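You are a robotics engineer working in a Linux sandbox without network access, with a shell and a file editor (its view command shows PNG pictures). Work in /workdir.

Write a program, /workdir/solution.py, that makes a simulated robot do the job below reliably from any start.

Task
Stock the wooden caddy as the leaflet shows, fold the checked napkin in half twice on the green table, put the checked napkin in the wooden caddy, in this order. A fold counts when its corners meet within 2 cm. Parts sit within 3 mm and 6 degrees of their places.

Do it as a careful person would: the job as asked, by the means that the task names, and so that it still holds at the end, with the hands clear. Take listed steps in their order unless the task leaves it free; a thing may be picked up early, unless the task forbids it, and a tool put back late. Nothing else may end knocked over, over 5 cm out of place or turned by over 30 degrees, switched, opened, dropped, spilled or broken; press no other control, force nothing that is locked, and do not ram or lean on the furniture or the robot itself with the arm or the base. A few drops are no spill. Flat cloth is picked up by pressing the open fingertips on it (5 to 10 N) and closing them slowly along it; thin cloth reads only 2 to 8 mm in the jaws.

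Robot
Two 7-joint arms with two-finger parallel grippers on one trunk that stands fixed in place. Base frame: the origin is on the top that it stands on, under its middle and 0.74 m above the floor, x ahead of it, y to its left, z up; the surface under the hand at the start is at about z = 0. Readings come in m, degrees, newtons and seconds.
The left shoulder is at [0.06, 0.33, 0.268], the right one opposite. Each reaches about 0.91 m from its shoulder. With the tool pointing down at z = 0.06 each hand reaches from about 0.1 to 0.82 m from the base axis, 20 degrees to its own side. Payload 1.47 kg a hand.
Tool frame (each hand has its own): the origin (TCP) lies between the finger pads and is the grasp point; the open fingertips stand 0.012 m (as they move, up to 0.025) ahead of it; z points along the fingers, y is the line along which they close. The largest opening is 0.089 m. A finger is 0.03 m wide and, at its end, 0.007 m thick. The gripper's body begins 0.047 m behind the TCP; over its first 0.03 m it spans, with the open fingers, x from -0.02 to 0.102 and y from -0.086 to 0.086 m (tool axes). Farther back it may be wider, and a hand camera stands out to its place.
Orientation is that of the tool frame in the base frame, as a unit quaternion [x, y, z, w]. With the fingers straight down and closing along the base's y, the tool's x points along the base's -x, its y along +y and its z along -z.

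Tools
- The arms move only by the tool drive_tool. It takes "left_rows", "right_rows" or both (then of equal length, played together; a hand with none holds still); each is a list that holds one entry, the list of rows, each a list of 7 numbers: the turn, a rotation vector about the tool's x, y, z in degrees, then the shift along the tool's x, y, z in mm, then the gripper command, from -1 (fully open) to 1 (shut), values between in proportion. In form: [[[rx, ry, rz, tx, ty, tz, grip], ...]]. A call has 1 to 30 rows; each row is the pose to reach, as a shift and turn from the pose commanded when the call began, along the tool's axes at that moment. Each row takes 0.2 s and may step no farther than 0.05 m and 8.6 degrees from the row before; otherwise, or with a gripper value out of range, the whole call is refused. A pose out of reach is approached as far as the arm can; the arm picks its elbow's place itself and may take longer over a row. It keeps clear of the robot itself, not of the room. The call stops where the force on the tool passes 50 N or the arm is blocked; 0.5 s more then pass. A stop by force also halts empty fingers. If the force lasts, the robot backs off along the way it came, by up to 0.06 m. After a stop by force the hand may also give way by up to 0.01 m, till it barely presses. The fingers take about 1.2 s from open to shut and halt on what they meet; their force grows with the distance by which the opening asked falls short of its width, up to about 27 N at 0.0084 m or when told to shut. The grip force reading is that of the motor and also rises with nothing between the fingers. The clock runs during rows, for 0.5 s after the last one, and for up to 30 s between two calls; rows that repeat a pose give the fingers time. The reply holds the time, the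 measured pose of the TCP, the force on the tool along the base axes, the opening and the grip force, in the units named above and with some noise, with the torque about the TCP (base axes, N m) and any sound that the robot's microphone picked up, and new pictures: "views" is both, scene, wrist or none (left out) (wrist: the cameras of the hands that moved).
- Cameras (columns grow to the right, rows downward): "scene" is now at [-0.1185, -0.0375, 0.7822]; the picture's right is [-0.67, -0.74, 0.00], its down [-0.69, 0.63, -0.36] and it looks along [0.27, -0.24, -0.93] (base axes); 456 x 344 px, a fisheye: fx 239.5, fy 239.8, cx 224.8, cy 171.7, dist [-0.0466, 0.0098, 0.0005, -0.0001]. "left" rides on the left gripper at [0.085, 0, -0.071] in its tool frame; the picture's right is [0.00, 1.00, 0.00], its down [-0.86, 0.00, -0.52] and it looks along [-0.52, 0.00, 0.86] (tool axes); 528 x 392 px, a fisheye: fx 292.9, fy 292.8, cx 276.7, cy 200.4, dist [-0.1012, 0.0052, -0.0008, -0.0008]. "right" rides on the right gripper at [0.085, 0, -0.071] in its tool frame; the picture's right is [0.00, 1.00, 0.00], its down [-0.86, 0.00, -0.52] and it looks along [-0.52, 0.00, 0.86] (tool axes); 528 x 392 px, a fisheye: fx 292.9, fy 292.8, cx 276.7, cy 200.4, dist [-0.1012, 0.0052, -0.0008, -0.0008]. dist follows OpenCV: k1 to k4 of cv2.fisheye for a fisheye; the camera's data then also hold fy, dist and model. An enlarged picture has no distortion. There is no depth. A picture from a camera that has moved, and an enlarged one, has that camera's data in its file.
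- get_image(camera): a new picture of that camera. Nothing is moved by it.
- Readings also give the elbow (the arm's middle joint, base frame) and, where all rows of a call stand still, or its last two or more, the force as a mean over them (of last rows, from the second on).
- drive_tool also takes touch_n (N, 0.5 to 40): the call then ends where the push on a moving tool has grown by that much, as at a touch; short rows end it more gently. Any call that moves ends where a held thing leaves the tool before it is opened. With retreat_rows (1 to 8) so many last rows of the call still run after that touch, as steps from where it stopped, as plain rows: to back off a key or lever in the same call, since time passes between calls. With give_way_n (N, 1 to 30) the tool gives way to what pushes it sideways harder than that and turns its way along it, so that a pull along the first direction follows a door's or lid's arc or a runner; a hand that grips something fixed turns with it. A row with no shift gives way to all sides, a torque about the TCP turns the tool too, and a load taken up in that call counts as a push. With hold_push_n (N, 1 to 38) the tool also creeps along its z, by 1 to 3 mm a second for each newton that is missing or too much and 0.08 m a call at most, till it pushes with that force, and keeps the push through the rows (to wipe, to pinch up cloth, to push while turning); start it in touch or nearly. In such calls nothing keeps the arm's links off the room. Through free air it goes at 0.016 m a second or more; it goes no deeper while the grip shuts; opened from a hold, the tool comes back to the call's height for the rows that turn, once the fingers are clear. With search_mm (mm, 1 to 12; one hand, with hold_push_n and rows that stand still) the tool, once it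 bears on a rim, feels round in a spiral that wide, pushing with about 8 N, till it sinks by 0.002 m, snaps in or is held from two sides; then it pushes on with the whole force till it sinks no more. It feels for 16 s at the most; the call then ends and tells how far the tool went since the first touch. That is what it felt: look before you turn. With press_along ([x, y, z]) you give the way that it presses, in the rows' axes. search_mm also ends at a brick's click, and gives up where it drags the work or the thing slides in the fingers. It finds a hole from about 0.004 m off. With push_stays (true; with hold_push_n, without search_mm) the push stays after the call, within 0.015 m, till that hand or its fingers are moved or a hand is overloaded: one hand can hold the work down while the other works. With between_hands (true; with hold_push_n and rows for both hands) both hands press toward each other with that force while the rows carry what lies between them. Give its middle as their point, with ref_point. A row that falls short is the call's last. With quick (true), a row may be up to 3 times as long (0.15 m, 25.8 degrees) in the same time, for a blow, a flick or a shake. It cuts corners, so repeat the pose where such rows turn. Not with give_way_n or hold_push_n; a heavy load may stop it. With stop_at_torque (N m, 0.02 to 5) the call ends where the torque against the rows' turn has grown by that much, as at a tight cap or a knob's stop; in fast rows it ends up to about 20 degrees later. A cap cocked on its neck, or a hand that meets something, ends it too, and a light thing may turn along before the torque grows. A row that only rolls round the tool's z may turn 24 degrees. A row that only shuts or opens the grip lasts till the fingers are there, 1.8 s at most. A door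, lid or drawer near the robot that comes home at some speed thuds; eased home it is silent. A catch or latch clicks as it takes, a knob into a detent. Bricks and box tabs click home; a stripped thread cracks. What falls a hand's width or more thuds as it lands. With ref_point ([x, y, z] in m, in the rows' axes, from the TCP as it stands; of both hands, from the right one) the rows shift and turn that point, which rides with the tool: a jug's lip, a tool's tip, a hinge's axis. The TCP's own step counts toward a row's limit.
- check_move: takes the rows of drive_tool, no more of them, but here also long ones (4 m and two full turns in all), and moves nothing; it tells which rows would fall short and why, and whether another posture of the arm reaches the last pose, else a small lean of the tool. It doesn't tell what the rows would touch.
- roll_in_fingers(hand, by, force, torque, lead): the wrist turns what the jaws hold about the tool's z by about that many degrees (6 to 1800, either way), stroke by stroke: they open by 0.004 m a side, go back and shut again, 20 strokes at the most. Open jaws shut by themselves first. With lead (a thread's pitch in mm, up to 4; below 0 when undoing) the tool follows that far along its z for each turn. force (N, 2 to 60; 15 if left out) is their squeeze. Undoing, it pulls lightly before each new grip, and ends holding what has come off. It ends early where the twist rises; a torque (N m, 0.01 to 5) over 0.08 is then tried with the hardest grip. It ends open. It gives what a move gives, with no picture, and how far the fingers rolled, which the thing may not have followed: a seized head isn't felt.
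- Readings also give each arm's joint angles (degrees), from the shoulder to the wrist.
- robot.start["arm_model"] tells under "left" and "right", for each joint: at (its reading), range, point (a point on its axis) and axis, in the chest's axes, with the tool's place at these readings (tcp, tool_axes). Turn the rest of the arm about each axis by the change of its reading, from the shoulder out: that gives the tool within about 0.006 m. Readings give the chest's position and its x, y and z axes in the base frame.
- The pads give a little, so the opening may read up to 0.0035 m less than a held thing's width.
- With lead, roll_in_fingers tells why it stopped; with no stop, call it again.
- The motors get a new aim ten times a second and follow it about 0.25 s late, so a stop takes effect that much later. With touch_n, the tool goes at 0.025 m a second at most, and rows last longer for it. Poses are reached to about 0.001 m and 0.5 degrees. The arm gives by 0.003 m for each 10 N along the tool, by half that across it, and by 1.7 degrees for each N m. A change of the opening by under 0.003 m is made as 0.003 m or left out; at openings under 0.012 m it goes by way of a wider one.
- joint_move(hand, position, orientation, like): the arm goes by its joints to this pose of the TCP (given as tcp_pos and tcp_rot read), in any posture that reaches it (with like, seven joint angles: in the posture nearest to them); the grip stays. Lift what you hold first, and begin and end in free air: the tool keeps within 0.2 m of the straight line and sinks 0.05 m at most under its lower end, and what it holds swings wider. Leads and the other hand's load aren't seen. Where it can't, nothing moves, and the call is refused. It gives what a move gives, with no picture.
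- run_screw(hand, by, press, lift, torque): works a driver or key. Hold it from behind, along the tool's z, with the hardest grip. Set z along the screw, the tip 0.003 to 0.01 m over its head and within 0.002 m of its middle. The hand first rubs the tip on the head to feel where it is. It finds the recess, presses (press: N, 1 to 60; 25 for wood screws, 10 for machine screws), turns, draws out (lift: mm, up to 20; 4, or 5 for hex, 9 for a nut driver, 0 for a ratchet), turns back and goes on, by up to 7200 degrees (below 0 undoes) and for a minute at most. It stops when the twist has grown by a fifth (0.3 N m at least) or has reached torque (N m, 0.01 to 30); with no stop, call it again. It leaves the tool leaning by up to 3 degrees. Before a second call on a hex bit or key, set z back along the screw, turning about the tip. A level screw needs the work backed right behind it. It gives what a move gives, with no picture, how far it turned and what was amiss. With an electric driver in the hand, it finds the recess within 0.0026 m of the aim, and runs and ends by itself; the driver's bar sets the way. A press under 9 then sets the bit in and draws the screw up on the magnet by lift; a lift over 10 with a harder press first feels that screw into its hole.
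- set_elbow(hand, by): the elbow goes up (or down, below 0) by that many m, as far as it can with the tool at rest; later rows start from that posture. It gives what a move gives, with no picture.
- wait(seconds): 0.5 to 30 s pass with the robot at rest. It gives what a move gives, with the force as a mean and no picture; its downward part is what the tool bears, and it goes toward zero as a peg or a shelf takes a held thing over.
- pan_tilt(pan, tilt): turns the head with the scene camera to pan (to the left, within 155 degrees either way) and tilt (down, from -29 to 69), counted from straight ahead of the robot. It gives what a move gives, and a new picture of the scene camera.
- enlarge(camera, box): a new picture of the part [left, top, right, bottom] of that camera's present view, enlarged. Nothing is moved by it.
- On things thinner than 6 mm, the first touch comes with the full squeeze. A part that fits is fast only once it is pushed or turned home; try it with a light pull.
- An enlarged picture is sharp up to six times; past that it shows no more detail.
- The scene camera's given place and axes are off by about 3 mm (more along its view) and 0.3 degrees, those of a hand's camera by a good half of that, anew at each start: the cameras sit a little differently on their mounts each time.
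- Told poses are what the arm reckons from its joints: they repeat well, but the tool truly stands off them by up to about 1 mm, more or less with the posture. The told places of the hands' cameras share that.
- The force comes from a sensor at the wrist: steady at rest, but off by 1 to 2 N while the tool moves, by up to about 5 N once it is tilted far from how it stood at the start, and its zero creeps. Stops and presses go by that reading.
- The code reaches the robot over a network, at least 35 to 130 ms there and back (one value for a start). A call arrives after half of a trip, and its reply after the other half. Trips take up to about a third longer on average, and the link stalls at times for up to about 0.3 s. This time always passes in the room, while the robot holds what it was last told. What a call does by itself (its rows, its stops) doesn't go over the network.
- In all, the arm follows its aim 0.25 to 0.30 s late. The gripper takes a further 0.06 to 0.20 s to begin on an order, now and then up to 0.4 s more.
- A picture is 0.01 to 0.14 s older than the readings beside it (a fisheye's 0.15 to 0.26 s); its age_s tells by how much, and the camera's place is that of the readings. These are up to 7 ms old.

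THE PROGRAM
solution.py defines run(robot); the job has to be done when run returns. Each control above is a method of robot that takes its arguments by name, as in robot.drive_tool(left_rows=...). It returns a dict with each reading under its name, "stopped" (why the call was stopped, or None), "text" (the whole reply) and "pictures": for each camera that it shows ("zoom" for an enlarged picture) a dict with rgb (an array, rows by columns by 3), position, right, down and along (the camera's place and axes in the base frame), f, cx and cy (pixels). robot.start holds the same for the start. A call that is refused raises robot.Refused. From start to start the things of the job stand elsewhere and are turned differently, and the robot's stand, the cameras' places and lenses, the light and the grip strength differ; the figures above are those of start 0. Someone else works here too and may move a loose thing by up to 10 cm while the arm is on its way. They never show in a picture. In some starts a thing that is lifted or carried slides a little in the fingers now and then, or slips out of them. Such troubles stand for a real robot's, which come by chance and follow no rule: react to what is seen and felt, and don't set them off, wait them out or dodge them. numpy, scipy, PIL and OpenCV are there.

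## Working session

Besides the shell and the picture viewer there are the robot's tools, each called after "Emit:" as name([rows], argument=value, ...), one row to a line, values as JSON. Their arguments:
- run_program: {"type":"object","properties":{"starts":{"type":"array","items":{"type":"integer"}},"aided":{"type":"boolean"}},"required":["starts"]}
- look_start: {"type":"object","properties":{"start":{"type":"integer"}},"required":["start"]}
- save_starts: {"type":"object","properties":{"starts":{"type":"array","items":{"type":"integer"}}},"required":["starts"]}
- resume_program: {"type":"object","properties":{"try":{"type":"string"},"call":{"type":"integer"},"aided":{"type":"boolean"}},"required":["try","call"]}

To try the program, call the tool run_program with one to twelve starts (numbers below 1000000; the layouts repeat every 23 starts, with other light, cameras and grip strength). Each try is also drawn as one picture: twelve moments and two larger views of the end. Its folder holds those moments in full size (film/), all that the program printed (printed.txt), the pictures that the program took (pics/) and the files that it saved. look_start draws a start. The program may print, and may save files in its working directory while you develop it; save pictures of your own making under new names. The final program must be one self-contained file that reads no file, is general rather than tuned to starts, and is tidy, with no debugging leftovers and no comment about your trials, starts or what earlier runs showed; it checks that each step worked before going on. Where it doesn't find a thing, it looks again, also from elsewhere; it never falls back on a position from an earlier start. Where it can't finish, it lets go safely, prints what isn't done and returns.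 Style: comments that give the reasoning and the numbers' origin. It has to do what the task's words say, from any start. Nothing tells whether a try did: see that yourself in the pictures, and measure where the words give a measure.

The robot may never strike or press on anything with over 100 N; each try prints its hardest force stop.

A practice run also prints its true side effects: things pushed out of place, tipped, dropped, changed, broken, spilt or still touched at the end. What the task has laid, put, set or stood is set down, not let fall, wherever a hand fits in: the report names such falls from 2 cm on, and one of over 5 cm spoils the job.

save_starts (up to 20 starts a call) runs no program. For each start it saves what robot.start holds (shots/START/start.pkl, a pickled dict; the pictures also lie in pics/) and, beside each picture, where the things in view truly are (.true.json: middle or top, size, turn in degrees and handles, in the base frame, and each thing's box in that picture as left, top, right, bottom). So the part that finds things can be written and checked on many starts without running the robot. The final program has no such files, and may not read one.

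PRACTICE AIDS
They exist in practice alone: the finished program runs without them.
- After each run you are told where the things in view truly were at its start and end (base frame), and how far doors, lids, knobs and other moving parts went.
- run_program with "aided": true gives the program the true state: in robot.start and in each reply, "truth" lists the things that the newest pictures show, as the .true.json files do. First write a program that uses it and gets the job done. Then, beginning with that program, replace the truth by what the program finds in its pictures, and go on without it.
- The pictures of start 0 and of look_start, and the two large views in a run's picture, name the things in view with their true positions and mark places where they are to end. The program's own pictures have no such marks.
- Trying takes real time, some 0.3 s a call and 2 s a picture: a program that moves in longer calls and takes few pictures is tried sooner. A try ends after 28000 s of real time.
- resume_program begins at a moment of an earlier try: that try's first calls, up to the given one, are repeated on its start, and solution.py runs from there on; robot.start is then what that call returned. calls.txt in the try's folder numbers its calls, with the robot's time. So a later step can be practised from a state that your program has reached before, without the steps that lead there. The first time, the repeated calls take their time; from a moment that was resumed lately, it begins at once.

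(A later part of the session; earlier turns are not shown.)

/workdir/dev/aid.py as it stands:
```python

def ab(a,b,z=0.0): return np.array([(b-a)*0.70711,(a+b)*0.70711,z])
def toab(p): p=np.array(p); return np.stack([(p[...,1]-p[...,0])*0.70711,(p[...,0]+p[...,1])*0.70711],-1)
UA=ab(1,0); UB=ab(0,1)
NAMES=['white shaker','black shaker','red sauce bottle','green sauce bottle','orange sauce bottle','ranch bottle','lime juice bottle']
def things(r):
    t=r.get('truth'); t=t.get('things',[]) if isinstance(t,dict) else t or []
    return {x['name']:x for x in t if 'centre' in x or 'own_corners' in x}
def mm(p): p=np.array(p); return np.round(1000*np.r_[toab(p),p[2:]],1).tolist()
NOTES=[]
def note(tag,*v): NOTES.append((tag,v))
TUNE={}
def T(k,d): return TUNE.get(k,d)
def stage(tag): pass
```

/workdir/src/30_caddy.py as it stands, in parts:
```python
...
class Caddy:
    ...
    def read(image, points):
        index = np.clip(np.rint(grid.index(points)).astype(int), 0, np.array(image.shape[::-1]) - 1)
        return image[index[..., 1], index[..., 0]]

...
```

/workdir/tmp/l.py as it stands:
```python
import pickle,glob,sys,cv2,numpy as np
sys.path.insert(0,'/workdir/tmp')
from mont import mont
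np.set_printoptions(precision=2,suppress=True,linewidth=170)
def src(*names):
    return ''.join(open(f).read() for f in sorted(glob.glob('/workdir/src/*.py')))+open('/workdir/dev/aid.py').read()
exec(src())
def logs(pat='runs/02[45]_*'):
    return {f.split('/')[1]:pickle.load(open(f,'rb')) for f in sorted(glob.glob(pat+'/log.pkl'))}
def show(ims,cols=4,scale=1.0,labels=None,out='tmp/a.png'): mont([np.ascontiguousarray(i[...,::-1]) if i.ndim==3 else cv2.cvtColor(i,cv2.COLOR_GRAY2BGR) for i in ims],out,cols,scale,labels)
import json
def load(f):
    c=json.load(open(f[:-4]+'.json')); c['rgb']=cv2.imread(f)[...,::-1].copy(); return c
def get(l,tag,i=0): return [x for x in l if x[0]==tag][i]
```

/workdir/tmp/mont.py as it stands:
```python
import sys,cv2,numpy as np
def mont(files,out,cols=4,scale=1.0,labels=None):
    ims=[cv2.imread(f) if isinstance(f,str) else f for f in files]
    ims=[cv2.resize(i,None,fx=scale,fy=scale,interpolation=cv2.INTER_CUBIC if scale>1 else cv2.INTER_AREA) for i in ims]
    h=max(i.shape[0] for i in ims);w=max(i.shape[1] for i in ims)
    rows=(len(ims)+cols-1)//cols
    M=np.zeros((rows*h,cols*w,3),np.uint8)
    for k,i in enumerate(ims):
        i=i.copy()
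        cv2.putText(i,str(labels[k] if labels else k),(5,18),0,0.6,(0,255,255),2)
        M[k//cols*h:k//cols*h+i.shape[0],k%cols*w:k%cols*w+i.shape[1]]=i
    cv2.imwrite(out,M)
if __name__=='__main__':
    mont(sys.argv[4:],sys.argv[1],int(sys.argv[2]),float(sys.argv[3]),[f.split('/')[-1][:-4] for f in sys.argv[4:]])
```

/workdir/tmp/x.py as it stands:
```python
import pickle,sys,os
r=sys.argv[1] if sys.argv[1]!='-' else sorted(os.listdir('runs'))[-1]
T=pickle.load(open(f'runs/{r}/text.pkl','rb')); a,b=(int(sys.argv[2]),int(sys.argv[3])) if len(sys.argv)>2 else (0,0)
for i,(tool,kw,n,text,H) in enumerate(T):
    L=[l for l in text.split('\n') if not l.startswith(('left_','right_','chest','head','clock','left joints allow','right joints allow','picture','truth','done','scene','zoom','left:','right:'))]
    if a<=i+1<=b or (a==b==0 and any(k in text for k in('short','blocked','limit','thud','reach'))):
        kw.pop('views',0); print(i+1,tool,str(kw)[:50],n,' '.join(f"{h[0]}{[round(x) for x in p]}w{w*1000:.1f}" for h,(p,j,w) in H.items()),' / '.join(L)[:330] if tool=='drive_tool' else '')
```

Emit:
run_program(starts=[51,52,53,54], aided=true)

```text
start 51: the program ran to its end; ended at 232 s after 145 calls; force stops 0; side effects: none; picture: runs/057_start51/film.png
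truly, at the start (base frame, m): white shaker middle [0.717, -0.297, 0.048], turned 135.0 degrees; black shaker middle [0.674, -0.419, 0.048], turned 135.0 degrees; red sauce bottle middle [0.552, -0.462, 0.055], turned 135.0 degrees; green sauce bottle middle [0.729, -0.364, 0.055], turned 135.0 degrees; orange sauce bottle middle [0.607, -0.407, 0.055], turned 135.0 degrees; ranch bottle middle [0.662, -0.352, 0.055], turned 135.0 degrees; lime juice bottle middle [0.619, -0.474, 0.055], turned 135.0 degrees; checked napkin middle [0.194, 0.027, 0.014], its own corners [[0.247, 0.031, 0.001], [0.231, -0.055, 0.004], [0.12, -0.092, 0.001], [0.168, 0.155, 0.001]], 35% lying open; green table top [0.214, -0.26, 0.0], turned 135.0 degrees; wooden caddy top [0.508, -0.227, 0.006], turned 135.0 degrees; table caddy leaflet middle [0.249, -0.62, 0.133], turned 119.0 degrees; wooden caddy middle [0.486, -0.249, 0.015], turned 135.0 degrees; bottle board middle [0.654, -0.399, 0.004], turned 135.0 degrees
truly, at the end (base frame, m): white shaker middle [0.717, -0.297, 0.048], turned 135.0 degrees; black shaker middle [0.674, -0.419, 0.048], turned 135.0 degrees; red sauce bottle middle [0.552, -0.462, 0.055], turned 135.0 degrees; green sauce bottle middle [0.729, -0.364, 0.055], turned 135.0 degrees; orange sauce bottle middle [0.607, -0.407, 0.055], turned 135.0 degrees; ranch bottle middle [0.662, -0.352, 0.055], turned 135.0 degrees; lime juice bottle middle [0.619, -0.474, 0.055], turned 135.0 degrees; checked napkin middle [0.505, -0.224, 0.012], its own corners [[0.39, -0.221, 0.007], [0.391, -0.22, 0.007], [0.406, -0.235, 0.007], [0.398, -0.215, 0.01]], 23% lying open; green table top [0.214, -0.26, 0.0], turned 135.0 degrees; wooden caddy top [0.508, -0.227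, 0.006], turned 135.0 degrees; wooden caddy middle [0.486, -0.249, 0.015], turned 135.0 degrees; bottle board middle [0.654, -0.399, 0.004], turned 135.0 degrees
cr(0.33 0.80) cr(0.20 0.45) cr(0.20 0.53) cl(0.16 0.53) short@46 cl(0.19 0.24) short@50 short@51 lw0.0[4:1.3] cl(0.15 0.18) lw2.2[2:1.3] rw2.5[2:1.3] D321 f(0:3,4 0.29 8,-1) f(1:-1,-0 0.30 3,-2) 
 fold1@86 3,26 -1,10 | t(0,-2 0.45 g0,1) t(-3,-8 0.39 g-2,3) 
 pressed1@97 0,11 2,5 | P(344,168 0.94) mid -4,-7 rw3.6[7:0.0] H 129,119,144,141 C 122,123,-120,-120 lw4.3[-12:0.0] H 130,122,110,108 C 125,127,-128,-127 L 113,115,-118,-118 
 fold2@127 -23,3 1,9 3,-1 M26 | P(174,170 0.92) rw4.7[9:2.5] 
 pinched@136 -23,1 -1,9 2,-2 M25 | 
 in@140 -21,0 -1,9 0,-1 M23 | P(164,166 0.90) 
 tray@145 -21,0 -1,8 0,-1 M22 | elb-338@39 real 629

start 52: the program ran to its end; ended at 213 s after 140 calls; force stops 0; side effects: none; picture: runs/057_start52/film.png
truly, at the start (base frame, m): white shaker middle [0.717, -0.297, 0.048], turned 135.0 degrees; black shaker middle [0.674, -0.419, 0.048], turned 135.0 degrees; red sauce bottle middle [0.552, -0.462, 0.055], turned 135.0 degrees; green sauce bottle middle [0.729, -0.364, 0.055], turned 135.0 degrees; orange sauce bottle middle [0.607, -0.407, 0.055], turned 135.0 degrees; ranch bottle middle [0.662, -0.352, 0.055], turned 135.0 degrees; lime juice bottle middle [0.619, -0.474, 0.055], turned 135.0 degrees; checked napkin middle [0.194, 0.027, 0.014], its own corners [[0.247, 0.031, 0.001], [0.231, -0.055, 0.004], [0.12, -0.092, 0.001], [0.168, 0.155, 0.001]], 35% lying open; green table top [0.214, -0.26, 0.0], turned 135.0 degrees; wooden caddy top [0.508, -0.227, 0.006], turned 135.0 degrees; table caddy leaflet middle [0.313, -0.635, 0.133], turned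 128.0 degrees; wooden caddy middle [0.486, -0.249, 0.015], turned 135.0 degrees
truly, at the end (base frame, m): white shaker middle [0.717, -0.297, 0.048], turned 135.0 degrees; black shaker middle [0.674, -0.419, 0.048], turned 135.0 degrees; red sauce bottle middle [0.552, -0.462, 0.055], turned 135.0 degrees; green sauce bottle middle [0.729, -0.364, 0.055], turned 135.0 degrees; orange sauce bottle middle [0.607, -0.407, 0.055], turned 135.0 degrees; ranch bottle middle [0.662, -0.352, 0.055], turned 135.0 degrees; lime juice bottle middle [0.619, -0.474, 0.055], turned 135.0 degrees; checked napkin middle [0.491, -0.217, 0.01], its own corners [[0.381, -0.237, 0.007], [0.376, -0.21, 0.013], [0.379, -0.215, 0.008], [0.395, -0.249, 0.011]], 27% lying open; green table top [0.214, -0.26, 0.0], turned 135.0 degrees; wooden caddy top [0.508, -0.227, 0.006], turned 135.0 degrees; wooden caddy middle [0.486, -0.249, 0.015], turned 135.0 degrees; bottle board middle [0.654, -0.399, 0.004], turned 135.0 degrees; table caddy leaflet middle [0.313, -0.635, 0.133], turned 128.0 degrees
cr(0.30 0.71) cr(0.20 0.36) cl(0.27 0.72) short@40 cl(0.27 0.31) short@44 short@45 lw0.0[3:1.3] short@48 cl(0.26 0.30) lw2.0[-2:1.3] rw2.0[-1:1.3] D311 f(0:-1,2 0.34 -1,-5) f(1:-1,2 0.27 -1,3) 
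 fold1@80 -1,11 1,8 | t(-1,-1 0.36 g4,7) t(-6,-2 0.60 g-0,-4) 
 pressed1@91 -3,3 3,7 | P(338,170 0.96) mid -5,-1 rw2.7[-1:0.0] H 134,140,149,171 C 119,140,-123,-136 lw2.7[-15,-7:0.4] H 136,141,114,114 C 129,143,-126,-138 L 112,125,-112,-123 
 fold2@122 -26,-12 -9,-19 4,-13 M30 | P(184,165 0.88) rw2.4[4:2.5] 
 pinched@131 -28,-11 -20,-19 0,-14 M30 | 
 in@135 -6,-1 -42,-13 -23,-16 M44 | P(179,176 0.90) 
 tray@140 -6,-1 -41,-14 -23,-16 M43 | elb-322@72 real 635

start 53: the program ran to its end; ended at 223 s after 146 calls; force stops 0; side effects: none; picture: runs/057_start53/film.png
truly, at the start (base frame, m): white shaker middle [0.717, -0.297, 0.048], turned 135.0 degrees; black shaker middle [0.674, -0.419, 0.048], turned 135.0 degrees; red sauce bottle middle [0.552, -0.462, 0.055], turned 135.0 degrees; green sauce bottle middle [0.729, -0.364, 0.055], turned 135.0 degrees; orange sauce bottle middle [0.607, -0.407, 0.055], turned 135.0 degrees; ranch bottle middle [0.662, -0.352, 0.055], turned 135.0 degrees; lime juice bottle middle [0.619, -0.474, 0.055], turned 135.0 degrees; checked napkin middle [0.194, 0.027, 0.014], its own corners [[0.247, 0.031, 0.001], [0.231, -0.056, 0.004], [0.12, -0.092, 0.001], [0.168, 0.155, 0.001]], 35% lying open; green table top [0.214, -0.26, 0.0], turned 135.0 degrees; wooden caddy top [0.508, -0.227, 0.006], turned 135.0 degrees; table caddy leaflet middle [0.298, -0.668, 0.133], turned 149.0 degrees; wooden caddy middle [0.486, -0.249, 0.015], turned 135.0 degrees; bottle board middle [0.654, -0.4, 0.004], turned 135.0 degrees
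truly, at the end (base frame, m): white shaker middle [0.717, -0.297, 0.048], turned 135.0 degrees; black shaker middle [0.674, -0.419, 0.048], turned 135.0 degrees; red sauce bottle middle [0.552, -0.462, 0.055], turned 135.0 degrees; green sauce bottle middle [0.729, -0.364, 0.055], turned 135.0 degrees; orange sauce bottle middle [0.607, -0.407, 0.055], turned 135.0 degrees; ranch bottle middle [0.662, -0.352, 0.055], turned 135.0 degrees; lime juice bottle middle [0.619, -0.474, 0.055], turned 135.0 degrees; checked napkin middle [0.498, -0.216, 0.013], its own corners [[0.379, -0.213, 0.007], [0.387, -0.199, 0.008], [0.399, -0.221, 0.007], [0.399, -0.226, 0.017]], 25% lying open; green table top [0.214, -0.26, 0.0], turned 135.0 degrees; wooden caddy top [0.508, -0.227, 0.006], turned 135.0 degrees; wooden caddy middle [0.486, -0.249, 0.015], turned 135.0 degrees; bottle board middle [0.654, -0.4, 0.004], turned 135.0 degrees
cr(0.31 0.77) cr(0.19 0.41) cr(0.18 0.48) cl(0.20 0.60) short@46 cl(0.24 0.28) short@50 short@51 lw0.0[-8:1.3] short@54 cl(0.23 0.25) lw2.3[-1:1.3] rw2.0[5:1.3] D316 f(0:3,2 0.38 2,-4) f(1:0,1 0.29 1,4) 
 fold1@86 -7,17 1,8 | t(20,-4 0.52 g6,6) t(-1,-6 0.63 g-2,0) 
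 pressed1@97 -23,5 1,7 | P(339,170 0.95) mid 4,-5 rw3.2[4:0.0] H 131,141,147,170 C 104,138,-123,-135 STOP stopped in row 7 (left hand): the held thing left the tool; the comman lw2.9[-21,-6:0.6] H 129,143,133,143 C 108,140,-124,-135 L 92,120,-107,-119 
 fold2@128 -35,-16 -17,-18 3,-17 M39 | P(186,168 0.89) rw3.2[7:2.5] 
 pinched@137 -34,-16 -23,-18 0,-18 M37 | 
 in@141 -25,-6 -27,-11 -4,-16 M31 | P(174,165 0.93) 
 tray@146 -24,-7 -28,-11 -4,-16 M31 | elb-334@39 real 628

start 54: the program ran to its end; ended at 217 s after 138 calls; force stops 0; side effects: none; picture: runs/057_start54/film.png
truly, at the start (base frame, m): white shaker middle [0.717, -0.297, 0.048], turned 135.0 degrees; black shaker middle [0.674, -0.419, 0.048], turned 135.0 degrees; red sauce bottle middle [0.552, -0.462, 0.055], turned 135.0 degrees; green sauce bottle middle [0.729, -0.364, 0.055], turned 135.0 degrees; orange sauce bottle middle [0.607, -0.407, 0.055], turned 135.0 degrees; ranch bottle middle [0.662, -0.352, 0.055], turned 135.0 degrees; lime juice bottle middle [0.619, -0.474, 0.055], turned 135.0 degrees; checked napkin middle [0.194, 0.027, 0.014], its own corners [[0.247, 0.031, 0.001], [0.231, -0.055, 0.004], [0.12, -0.092, 0.001], [0.168, 0.155, 0.001]], 35% lying open; green table top [0.214, -0.26, 0.0], turned 135.0 degrees; wooden caddy top [0.508, -0.227, 0.006], turned 135.0 degrees; table caddy leaflet middle [0.309, -0.598, 0.133], turned 115.0 degrees; wooden caddy middle [0.486, -0.249, 0.015], turned 135.0 degrees
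truly, at the end (base frame, m): white shaker middle [0.717, -0.297, 0.048], turned 135.0 degrees; black shaker middle [0.674, -0.419, 0.048], turned 135.0 degrees; red sauce bottle middle [0.552, -0.462, 0.055], turned 135.0 degrees; green sauce bottle middle [0.729, -0.364, 0.055], turned 135.0 degrees; orange sauce bottle middle [0.607, -0.407, 0.055], turned 135.0 degrees; ranch bottle middle [0.662, -0.352, 0.055], turned 135.0 degrees; lime juice bottle middle [0.619, -0.474, 0.055], turned 135.0 degrees; checked napkin middle [0.498, -0.229, 0.013], its own corners [[0.387, -0.218, 0.007], [0.399, -0.249, 0.009], [0.395, -0.245, 0.007], [0.389, -0.251, 0.007]], 25% lying open; green table top [0.214, -0.26, 0.0], turned 135.0 degrees; wooden caddy top [0.508, -0.227, 0.006], turned 135.0 degrees; wooden caddy middle [0.486, -0.249, 0.015], turned 135.0 degrees; bottle board middle [0.654, -0.399, 0.004], turned 135.0 degrees; table caddy leaflet middle [0.309, -0.598, 0.133], turned 115.0 degrees
cr(0.27 0.68) cr(0.18 0.31) cl(0.20 0.63) short@40 cl(0.21 0.26) short@44 short@45 lw0.0[0:1.3] short@48 cl(0.22 0.27) lw2.4[5:1.3] rw2.0[7:1.3] D311 f(0:2,0 0.36 1,-6) f(1:1,0 0.25 -0,3) 
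 fold1@79 2,18 -0,17 | t(1,-5 0.47 g0,4) t(1,-12 0.68 g-4,2) 
 pressed1@90 -1,6 3,11 | P(343,170 0.94) mid -2,-6 rw3.2[1:0.0] H 132,132,157,159 C 117,129,-124,-129 lw4.4[-14:0.0] H 131,134,125,131 C 122,132,-129,-132 L 103,110,-119,-122 
 fold2@120 -11,-6 15,-4 30,23 M51 | P(191,169 0.87) rw2.8[-3:2.5] 
 pinched@129 -9,-6 12,-2 30,22 M49 | 
 in@133 6,-1 4,-9 31,13 M35 | P(180,170 0.86) 
 tray@138 6,0 6,-8 30,13 M33 | elb-312@71 real 603
```

```bash
cd /workdir && python3 tmp/x.py 057_start54 39 48 | cut -c1-330; python3 - <<'EOF'
exec(open('tmp/l.py').read())
ims=[];lab=[]
for s in (51,52,53,54):
    LOG,N=pickle.load(open(f'runs/057_start{s}/log.pkl','rb'))
    ks=[k for t,v,k in N if t=='patch']; h=[k for t,v,k in N if t=='halves']
    for k in (h[0],h[1],ks[1],ks[2]): ims.append(np.clip(LOG[k-1][1]['rgb']*1.25,0,255).astype(np.uint8)[:290,40:-40]); lab.append(str(s))
show(ims,4,0.85,lab)
EOF
```

```text
39 drive_tool {'hold_push_n': 3} [7] l[-23, 211, 27]w12.8 r[-118, 3, 96]w80.0 
40 drive_tool {'hold_push_n': 3} [5] l[-6, 212, 26]w12.8 r[-118, 3, 96]w80.0 left hand out of reach, approached as far as the arm can: row 3 (row 3: the arm would meet the robot's body; short by 0.006 m and 0.0 degrees)
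41 drive_tool {} [2] l[-4, 212, 75]w13.2 r[-118, 3, 96]w80.0 
42 drive_tool {} [3] l[16, 225, 95]w79.6 r[-118, 3, 96]w80.0 
43 get_image {'camera': 'left'} [] l[16, 225, 95]w79.6 r[-118, 3, 96]w80.0 
44 drive_tool {} [5] l[-5, 216, 71]w45.6 r[-118, 3, 96]w80.0 left hand out of reach, approached as far as the arm can: row 2 (row 2: the arm would meet the robot's body; short by 0.02 m and 0.0 degrees)
45 drive_tool {'hold_push_n': 8} [8] l[-6, 216, 59]w45.6 r[-118, 3, 96]w80.0 left hand out of reach, approached as far as the arm can: row 4 (row 4: the arm would meet the robot's body; short by 0.0 m and 0.0 degrees)
46 drive_tool {'hold_push_n': 8} [11] l[-23, 215, 36]w0.0 r[-118, 3, 96]w80.0 
47 drive_tool {} [1] l[-23, 215, 35]w0.0 r[-118, 3, 96]w80.0 
48 drive_tool {} [7] l[-7, 216, 35]w40.4 r[-118, 3, 96]w80.0 left hand out of reach, approached as far as the arm can: row 4 (row 4: the arm would meet the robot's body; short by 0.004 m and 0.0 degrees)
```

View /workdir/tmp/a.png

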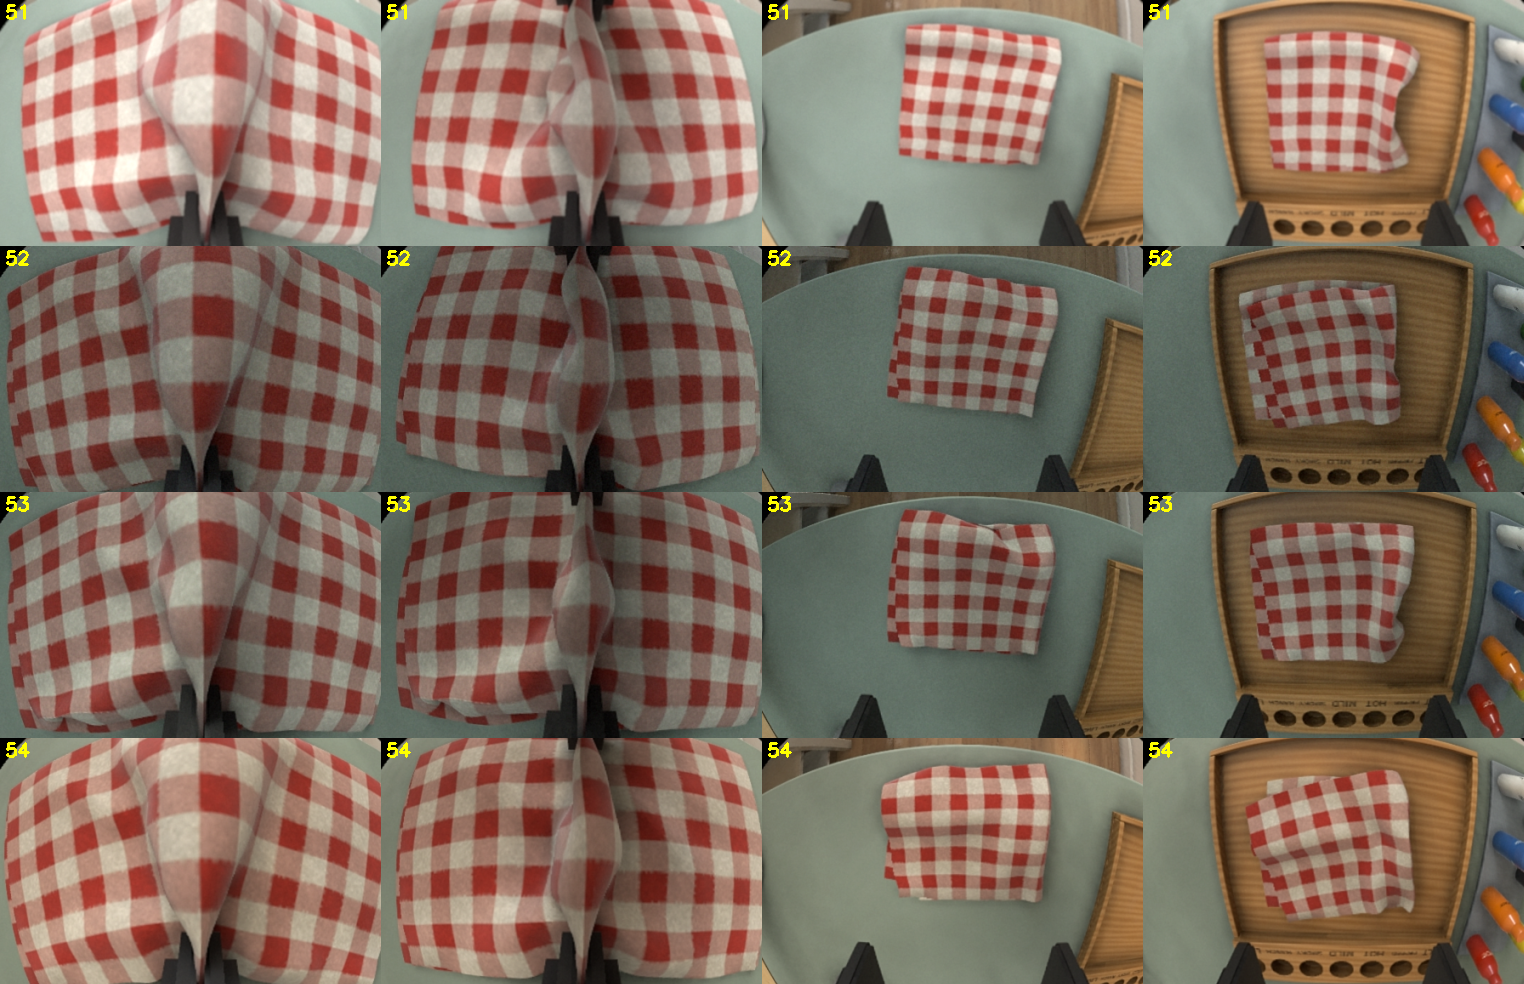

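```bash
cd /workdir && ls . src dev tmp | head -120 && wc -l src/*.py && cat src/10_base.py src/20_view.py
```

```text
.:
dev
mk.sh
pics
runs
shots
solution.py
src
start0
tmp

dev:
aid.py
e1.py
e10.py
e11.py
e12.py
e13.py
e2.py
e3.py
e4.py
e5.py
e6.py
e7.py
e8.py
e9.py
lib0.py
log.py
old70.txt
old70b.txt
old_70_fold.txt
res.py
x.py

src:
10_base.py
20_view.py
30_caddy.py
40_bottles.py
50_stock.py
60_cloth.py
70_hands.py
80_fold.py

tmp:
a.png
b.png
c.png
el.py
h.py
j.py
k.py
l.py
mont.py
mounts.pkl
o.py
p.py
s.py
t1.py
t2.py
t3.py
t4.py
t5.py
tab.py
u.py
v.sh
w.py
x.py
z.py
  163 src/10_base.py
  108 src/20_view.py
  112 src/30_caddy.py
  135 src/40_bottles.py
  201 src/50_stock.py
  133 src/60_cloth.py
   87 src/70_hands.py
  279 src/80_fold.py
 1218 total
from itertools import chain

import cv2
import numpy as np
from scipy.optimize import least_squares
from scipy.spatial.transform import Rotation as Rot

# ---------------------------------------------------------------------------
# The robot (figures from its data sheet unless said otherwise)
# ---------------------------------------------------------------------------
HANDS = ("left", "right")
SIDE = {"left": 1, "right": -1}
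SHOULDER = {"left": np.array([0.06, 0.33, 0.0]), "right": np.array([0.06, -0.33, 0.0])}
UP = np.array([0.0, 0.0, 1.0])
FULL_OPEN = 0.089
TIP = 0.025            # nearly shut fingertips stand this far ahead of the TCP
ROW_TURN = 7.5         # degrees a row, under the limit of 8.6


class Trouble(Exception):
    """A step can't be finished; the text says what is wrong."""


def unit(v):
    v = np.asarray(v, float)
    return v / np.linalg.norm(v, axis=-1, keepdims=True)


def at(p, z=0.0):
    """The point p, set to the height z."""
    return np.array([p[0], p[1], z], float)


def way(degrees):
    """Level unit vector with that heading."""
    return np.array([np.cos(np.radians(degrees)), np.sin(np.radians(degrees)), 0.0])


def heading(v):
    return np.degrees(np.arctan2(v[1], v[0]))


def wrap(degrees):
    return (degrees + 180) % 360 - 180


def left_of(v):
    return np.cross(UP, v)


def apart(p, q):
    """Level distance."""
    return float(np.hypot(p[0] - q[0], p[1] - q[1]))


def down(facing):
    """Fingers straight down; the hand's camera stands behind them and looks along `facing`."""
    return Rot.from_euler("z", heading(facing), degrees=True) * Rot.from_euler("y", 180, degrees=True)


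def lean(rot, toward, degrees):
    """That orientation with the hand's body leaning toward a level direction."""
    return Rot.from_rotvec(left_of(unit(toward)) * np.radians(degrees)) * rot


def by_tip(point, rot):
    """Pose of the TCP that puts the fingertips at that point."""
    return np.asarray(point, float) - rot.apply([0, 0, TIP]), rot


class Rig:
    """Moves the arms through poses given in the base frame and keeps the newest readings."""

    def __init__(self, robot):
        self.robot = robot
        self.read = dict(robot.start)
        self.opening = {hand: FULL_OPEN for hand in HANDS}     # as last commanded

    def call(self, tool, **arguments):
        reply = getattr(self.robot, tool)(**arguments)
        self.read.update(reply)
        return reply

    def pos(self, hand):
        return np.array(self.read[hand + "_tcp_pos"])

    def rot(self, hand):
        return Rot.from_quat(self.read[hand + "_tcp_rot"])

    def tip(self, hand):
        return self.pos(hand) + self.rot(hand).apply([0, 0, TIP])

    def facing(self, hand):
        return unit(at(self.rot(hand).apply([-1, 0, 0])))

    def width(self, hand):
        return self.read[hand + "_gripper_width"]

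    def force(self, hand):
        return np.array(self.read[hand + "_force"])

    def torque(self, hand):
        return np.array(self.read[hand + "_wrist_torque"])

    def play(self, paths, **options):
        """Runs rows of (position, orientation, opening) per hand; returns why it stopped, or None.

        Rows count from the commanded pose. Taking the measured pose for it makes
        each call take out the following error that the one before left."""
        count = max(map(len, paths.values()))
        base = {hand: (self.pos(hand), self.rot(hand)) for hand in paths}
        for first in range(0, count, 30):
            rows = {}
            for hand, path in paths.items():
                part = (path + path[-1:] * (count - len(path)))[first:first + 30]
                origin, back = base[hand][0], base[hand][1].inv()
                rows[hand + "_rows"] = [[np.r_[(back * rot).as_rotvec(degrees=True), 1000 * back.apply(pos - origin),
                                               1 - 2 * opening / FULL_OPEN].tolist() for pos, rot, opening in part]]
                base[hand], self.opening[hand] = part[-1][:2], part[-1][2]
            stopped = self.call("drive_tool", views="none", **rows, **options)["stopped"]
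            if stopped:
                return stopped
        return None

    def move(self, routes, step=0.04, opening=None, rest=0, **options):
        """Takes the hands in step along straight lines through their lists of (position, orientation)."""
        paths = {hand: [] for hand in routes}
        now = {hand: (self.pos(hand), self.rot(hand)) for hand in routes}
        for goals in zip(*routes.values()):
            legs = {hand: (pos - now[hand][0], (now[hand][1].inv() * rot).as_rotvec())
                    for hand, (pos, rot) in zip(routes, goals)}
            count = max(int(max(np.linalg.norm(shift) / step, np.degrees(np.linalg.norm(turn)) / ROW_TURN)) + 1
                        for shift, turn in legs.values())
            for hand, (shift, turn) in legs.items():
                paths[hand] += [(now[hand][0] + shift * part, now[hand][1] * Rot.from_rotvec(turn * part),
                                 self.opening[hand] if opening is None else opening)
                                for part in np.arange(1, count + 1) / count]
            now = dict(zip(routes, goals))
        return self.play({hand: path + path[-1:] * rest for hand, path in paths.items()}, **options)

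    def go(self, hand, pos, rot=None, **options):
        return self.move({hand: [(pos, self.rot(hand) if rot is None else rot)]}, **options)

    def shift(self, hands, by, **options):
        return self.move({hand: [(self.pos(hand) + by, self.rot(hand))] for hand in hands}, **options)

    def stay(self, hand, rows=1, opening=None, **options):
        opening = self.opening[hand] if opening is None else opening
        return self.play({hand: [(self.pos(hand), self.rot(hand), opening)] * rows}, **options)

    @staticmethod
    def wrist_angle(hand, pos, facing):
        """The last joint's angle with the tool down and the elbow straight above the arm's line."""
        return wrap(SIDE[hand] * (heading(facing) - heading(pos - SHOULDER[hand]) - 180))

    def swing(self, hand, pos, facing, aside=0):
        """A move by the joints into the elbow-up posture, which unwinds the wrist if need be.

        Straight moves let the elbow drift, at last into a joint's end. `aside` turns it outward, in degrees."""
        like = [aside - SIDE[hand] * heading(pos - SHOULDER[hand]), 10, -aside, 110, 0, 60,
                self.wrist_angle(hand, pos, facing)]
        return self.call("joint_move", hand=hand, position=pos.tolist(), like=[float(a) for a in like],
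                         orientation=down(facing).as_quat().tolist())["stopped"]


# ---------------------------------------------------------------------------
# Pictures
# ---------------------------------------------------------------------------
class View:
    """A picture with its camera's place and lens."""

    def __init__(self, picture):
        self.lens = picture
        self.eye = np.array(picture["position"], float)
        self.axes = np.array([picture[key] for key in ("right", "down", "along")], float)
        # Tone = (log red/green, log blue/green, log brightness). Light and colour cast only
        # add to it, so tones are told as differences from the green table's.
        self.rgb = cv2.GaussianBlur(np.asarray(picture["rgb"], np.float32), (0, 0), 0.7)
        log = np.log(self.rgb + 4)
        self.tone = np.dstack([log[..., 0] - log[..., 1], log[..., 2] - log[..., 1], log.max(2)])
        # The table is the greenest of the dull surfaces and fills over a tenth of any picture.
        tones = cv2.resize(self.tone, None, fx=1 / 6, fy=1 / 6, interpolation=cv2.INTER_AREA).reshape(-1, 3)
        dull = tones[(np.abs(tones[:, :2]).max(1) < 0.3) & (tones[:, 2] > np.log(25))]
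        if len(dull):
            self.tone -= np.median(dull[np.argsort(dull[:, 0] + 0.3 * dull[:, 1])[:len(tones) // 8]], 0)

    def pixels(self, points, mount=None):
        """Where points show; mount is a trial error of the camera (shift, turn) in its own axes."""
        seen = (np.asarray(points) - self.eye) @ self.axes.T
        if mount is not None:
            seen = Rot.from_rotvec(mount[3:]).inv().apply(seen - mount[:3])
        x, y, z = np.moveaxis(seen, -1, 0)
        lens = self.lens
        if lens.get("model") == "fisheye":
            radius = np.hypot(x, y) + 1e-9
            angle = np.arctan2(radius, z)
            scale = angle * np.polyval([*lens["dist"][::-1], 1], angle ** 2) / radius
        else:
            scale = 1 / np.maximum(z, 1e-6)
        return np.stack([lens["cx"] + lens["f"] * x * scale, lens["cy"] + lens.get("fy", lens["f"]) * y * scale], -1)

    def remount(self, mount):
        self.eye = self.eye + mount[:3] @ self.axes
        self.axes = Rot.from_rotvec(mount[3:]).inv().as_matrix() @ self.axes
        return self

    def sample(self, points, image=None):
        """The tones (or that image's values) at those points, NaN outside the picture."""
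        image = self.tone if image is None else image
        uv = self.pixels(points).astype(np.float32)
        flat = uv.reshape(-1, 2)
        padded = np.pad(flat, ((0, -len(flat) % 1024), (0, 0))).reshape(-1, 1024, 2)   # remap wants a short side
        values = cv2.remap(image, padded, None, cv2.INTER_LINEAR, borderValue=(np.nan,) * 4)
        return values.reshape(-1, *image.shape[2:])[:len(flat)].reshape(*uv.shape[:-1], *image.shape[2:])


class Grid:
    """Square cells on a level plane; columns run along `axis`, rows to its left."""

    def __init__(self, middle, half, cell, axis=(1.0, 0.0, 0.0)):
        self.cell, self.u = cell, np.array(axis, float)
        self.v = left_of(self.u)
        columns, rows = (np.broadcast_to(half, 2) / cell).astype(int)
        self.origin = np.asarray(middle) - cell * (columns * self.u + rows * self.v)
        self.points = self.point(np.stack(np.meshgrid(np.arange(2 * columns + 1), np.arange(2 * rows + 1)), -1))

    def point(self, index):
        """Base-frame point of (column, row)."""
        return self.origin + self.cell * np.asarray(index) @ np.array([self.u, self.v])

    def index(self, point):
        return (np.asarray(point) - self.origin) @ np.array([self.u, self.v]).T / self.cell


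def across(view, points, tangents):
    """Unit normals of an outline as the camera sees it: square to the line of sight and the outline."""
    return unit(np.cross(tangents, points - view.eye))


def edge_profiles(view, points, normals, reach, contrast):
    """How strong an edge lies at each offset along the normals; `contrast` rates a step in tone.

    The step is taken over 3 pixels, about the blur of these cameras."""
    half = 1.5 * np.linalg.norm(points.mean(0) - view.eye) / view.lens["f"]
    offsets = np.arange(-reach, reach + 1e-9, half / 4)
    line = points[:, None] + offsets[:, None] * normals[:, None]
    inner, outer = (view.sample(line + side * half * normals[:, None]) for side in (-1, 1))
    return offsets, np.nan_to_num(contrast(outer - inner))


def best_shift(outlines, shifts):
    """Of the trial shifts, the one that lays the outlines (profiles, normals) on the most edges; and its score."""
    scores = np.mean([np.mean([np.interp(shifts @ normal, offsets, row, 0, 0) for normal, row in zip(normals, rows)], 0)
                      for (offsets, rows), normals in outlines], 0)
    return shifts[np.argmax(scores)], scores.max()


def lattice(*steps):
    """All sums of one vector from each of the lists."""
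    total = np.zeros((1, 3))
    for vectors in steps:
        total = (total[:, None] + np.asarray(vectors)).reshape(-1, 3)
    return total


def span(axis, reach, count):
    return np.linspace(-reach, reach, count)[:, None] * np.asarray(axis, float)


def level_shifts(reach, count):
    return lattice(span([1, 0, 0], reach, count), span([0, 1, 0], reach, count))
```

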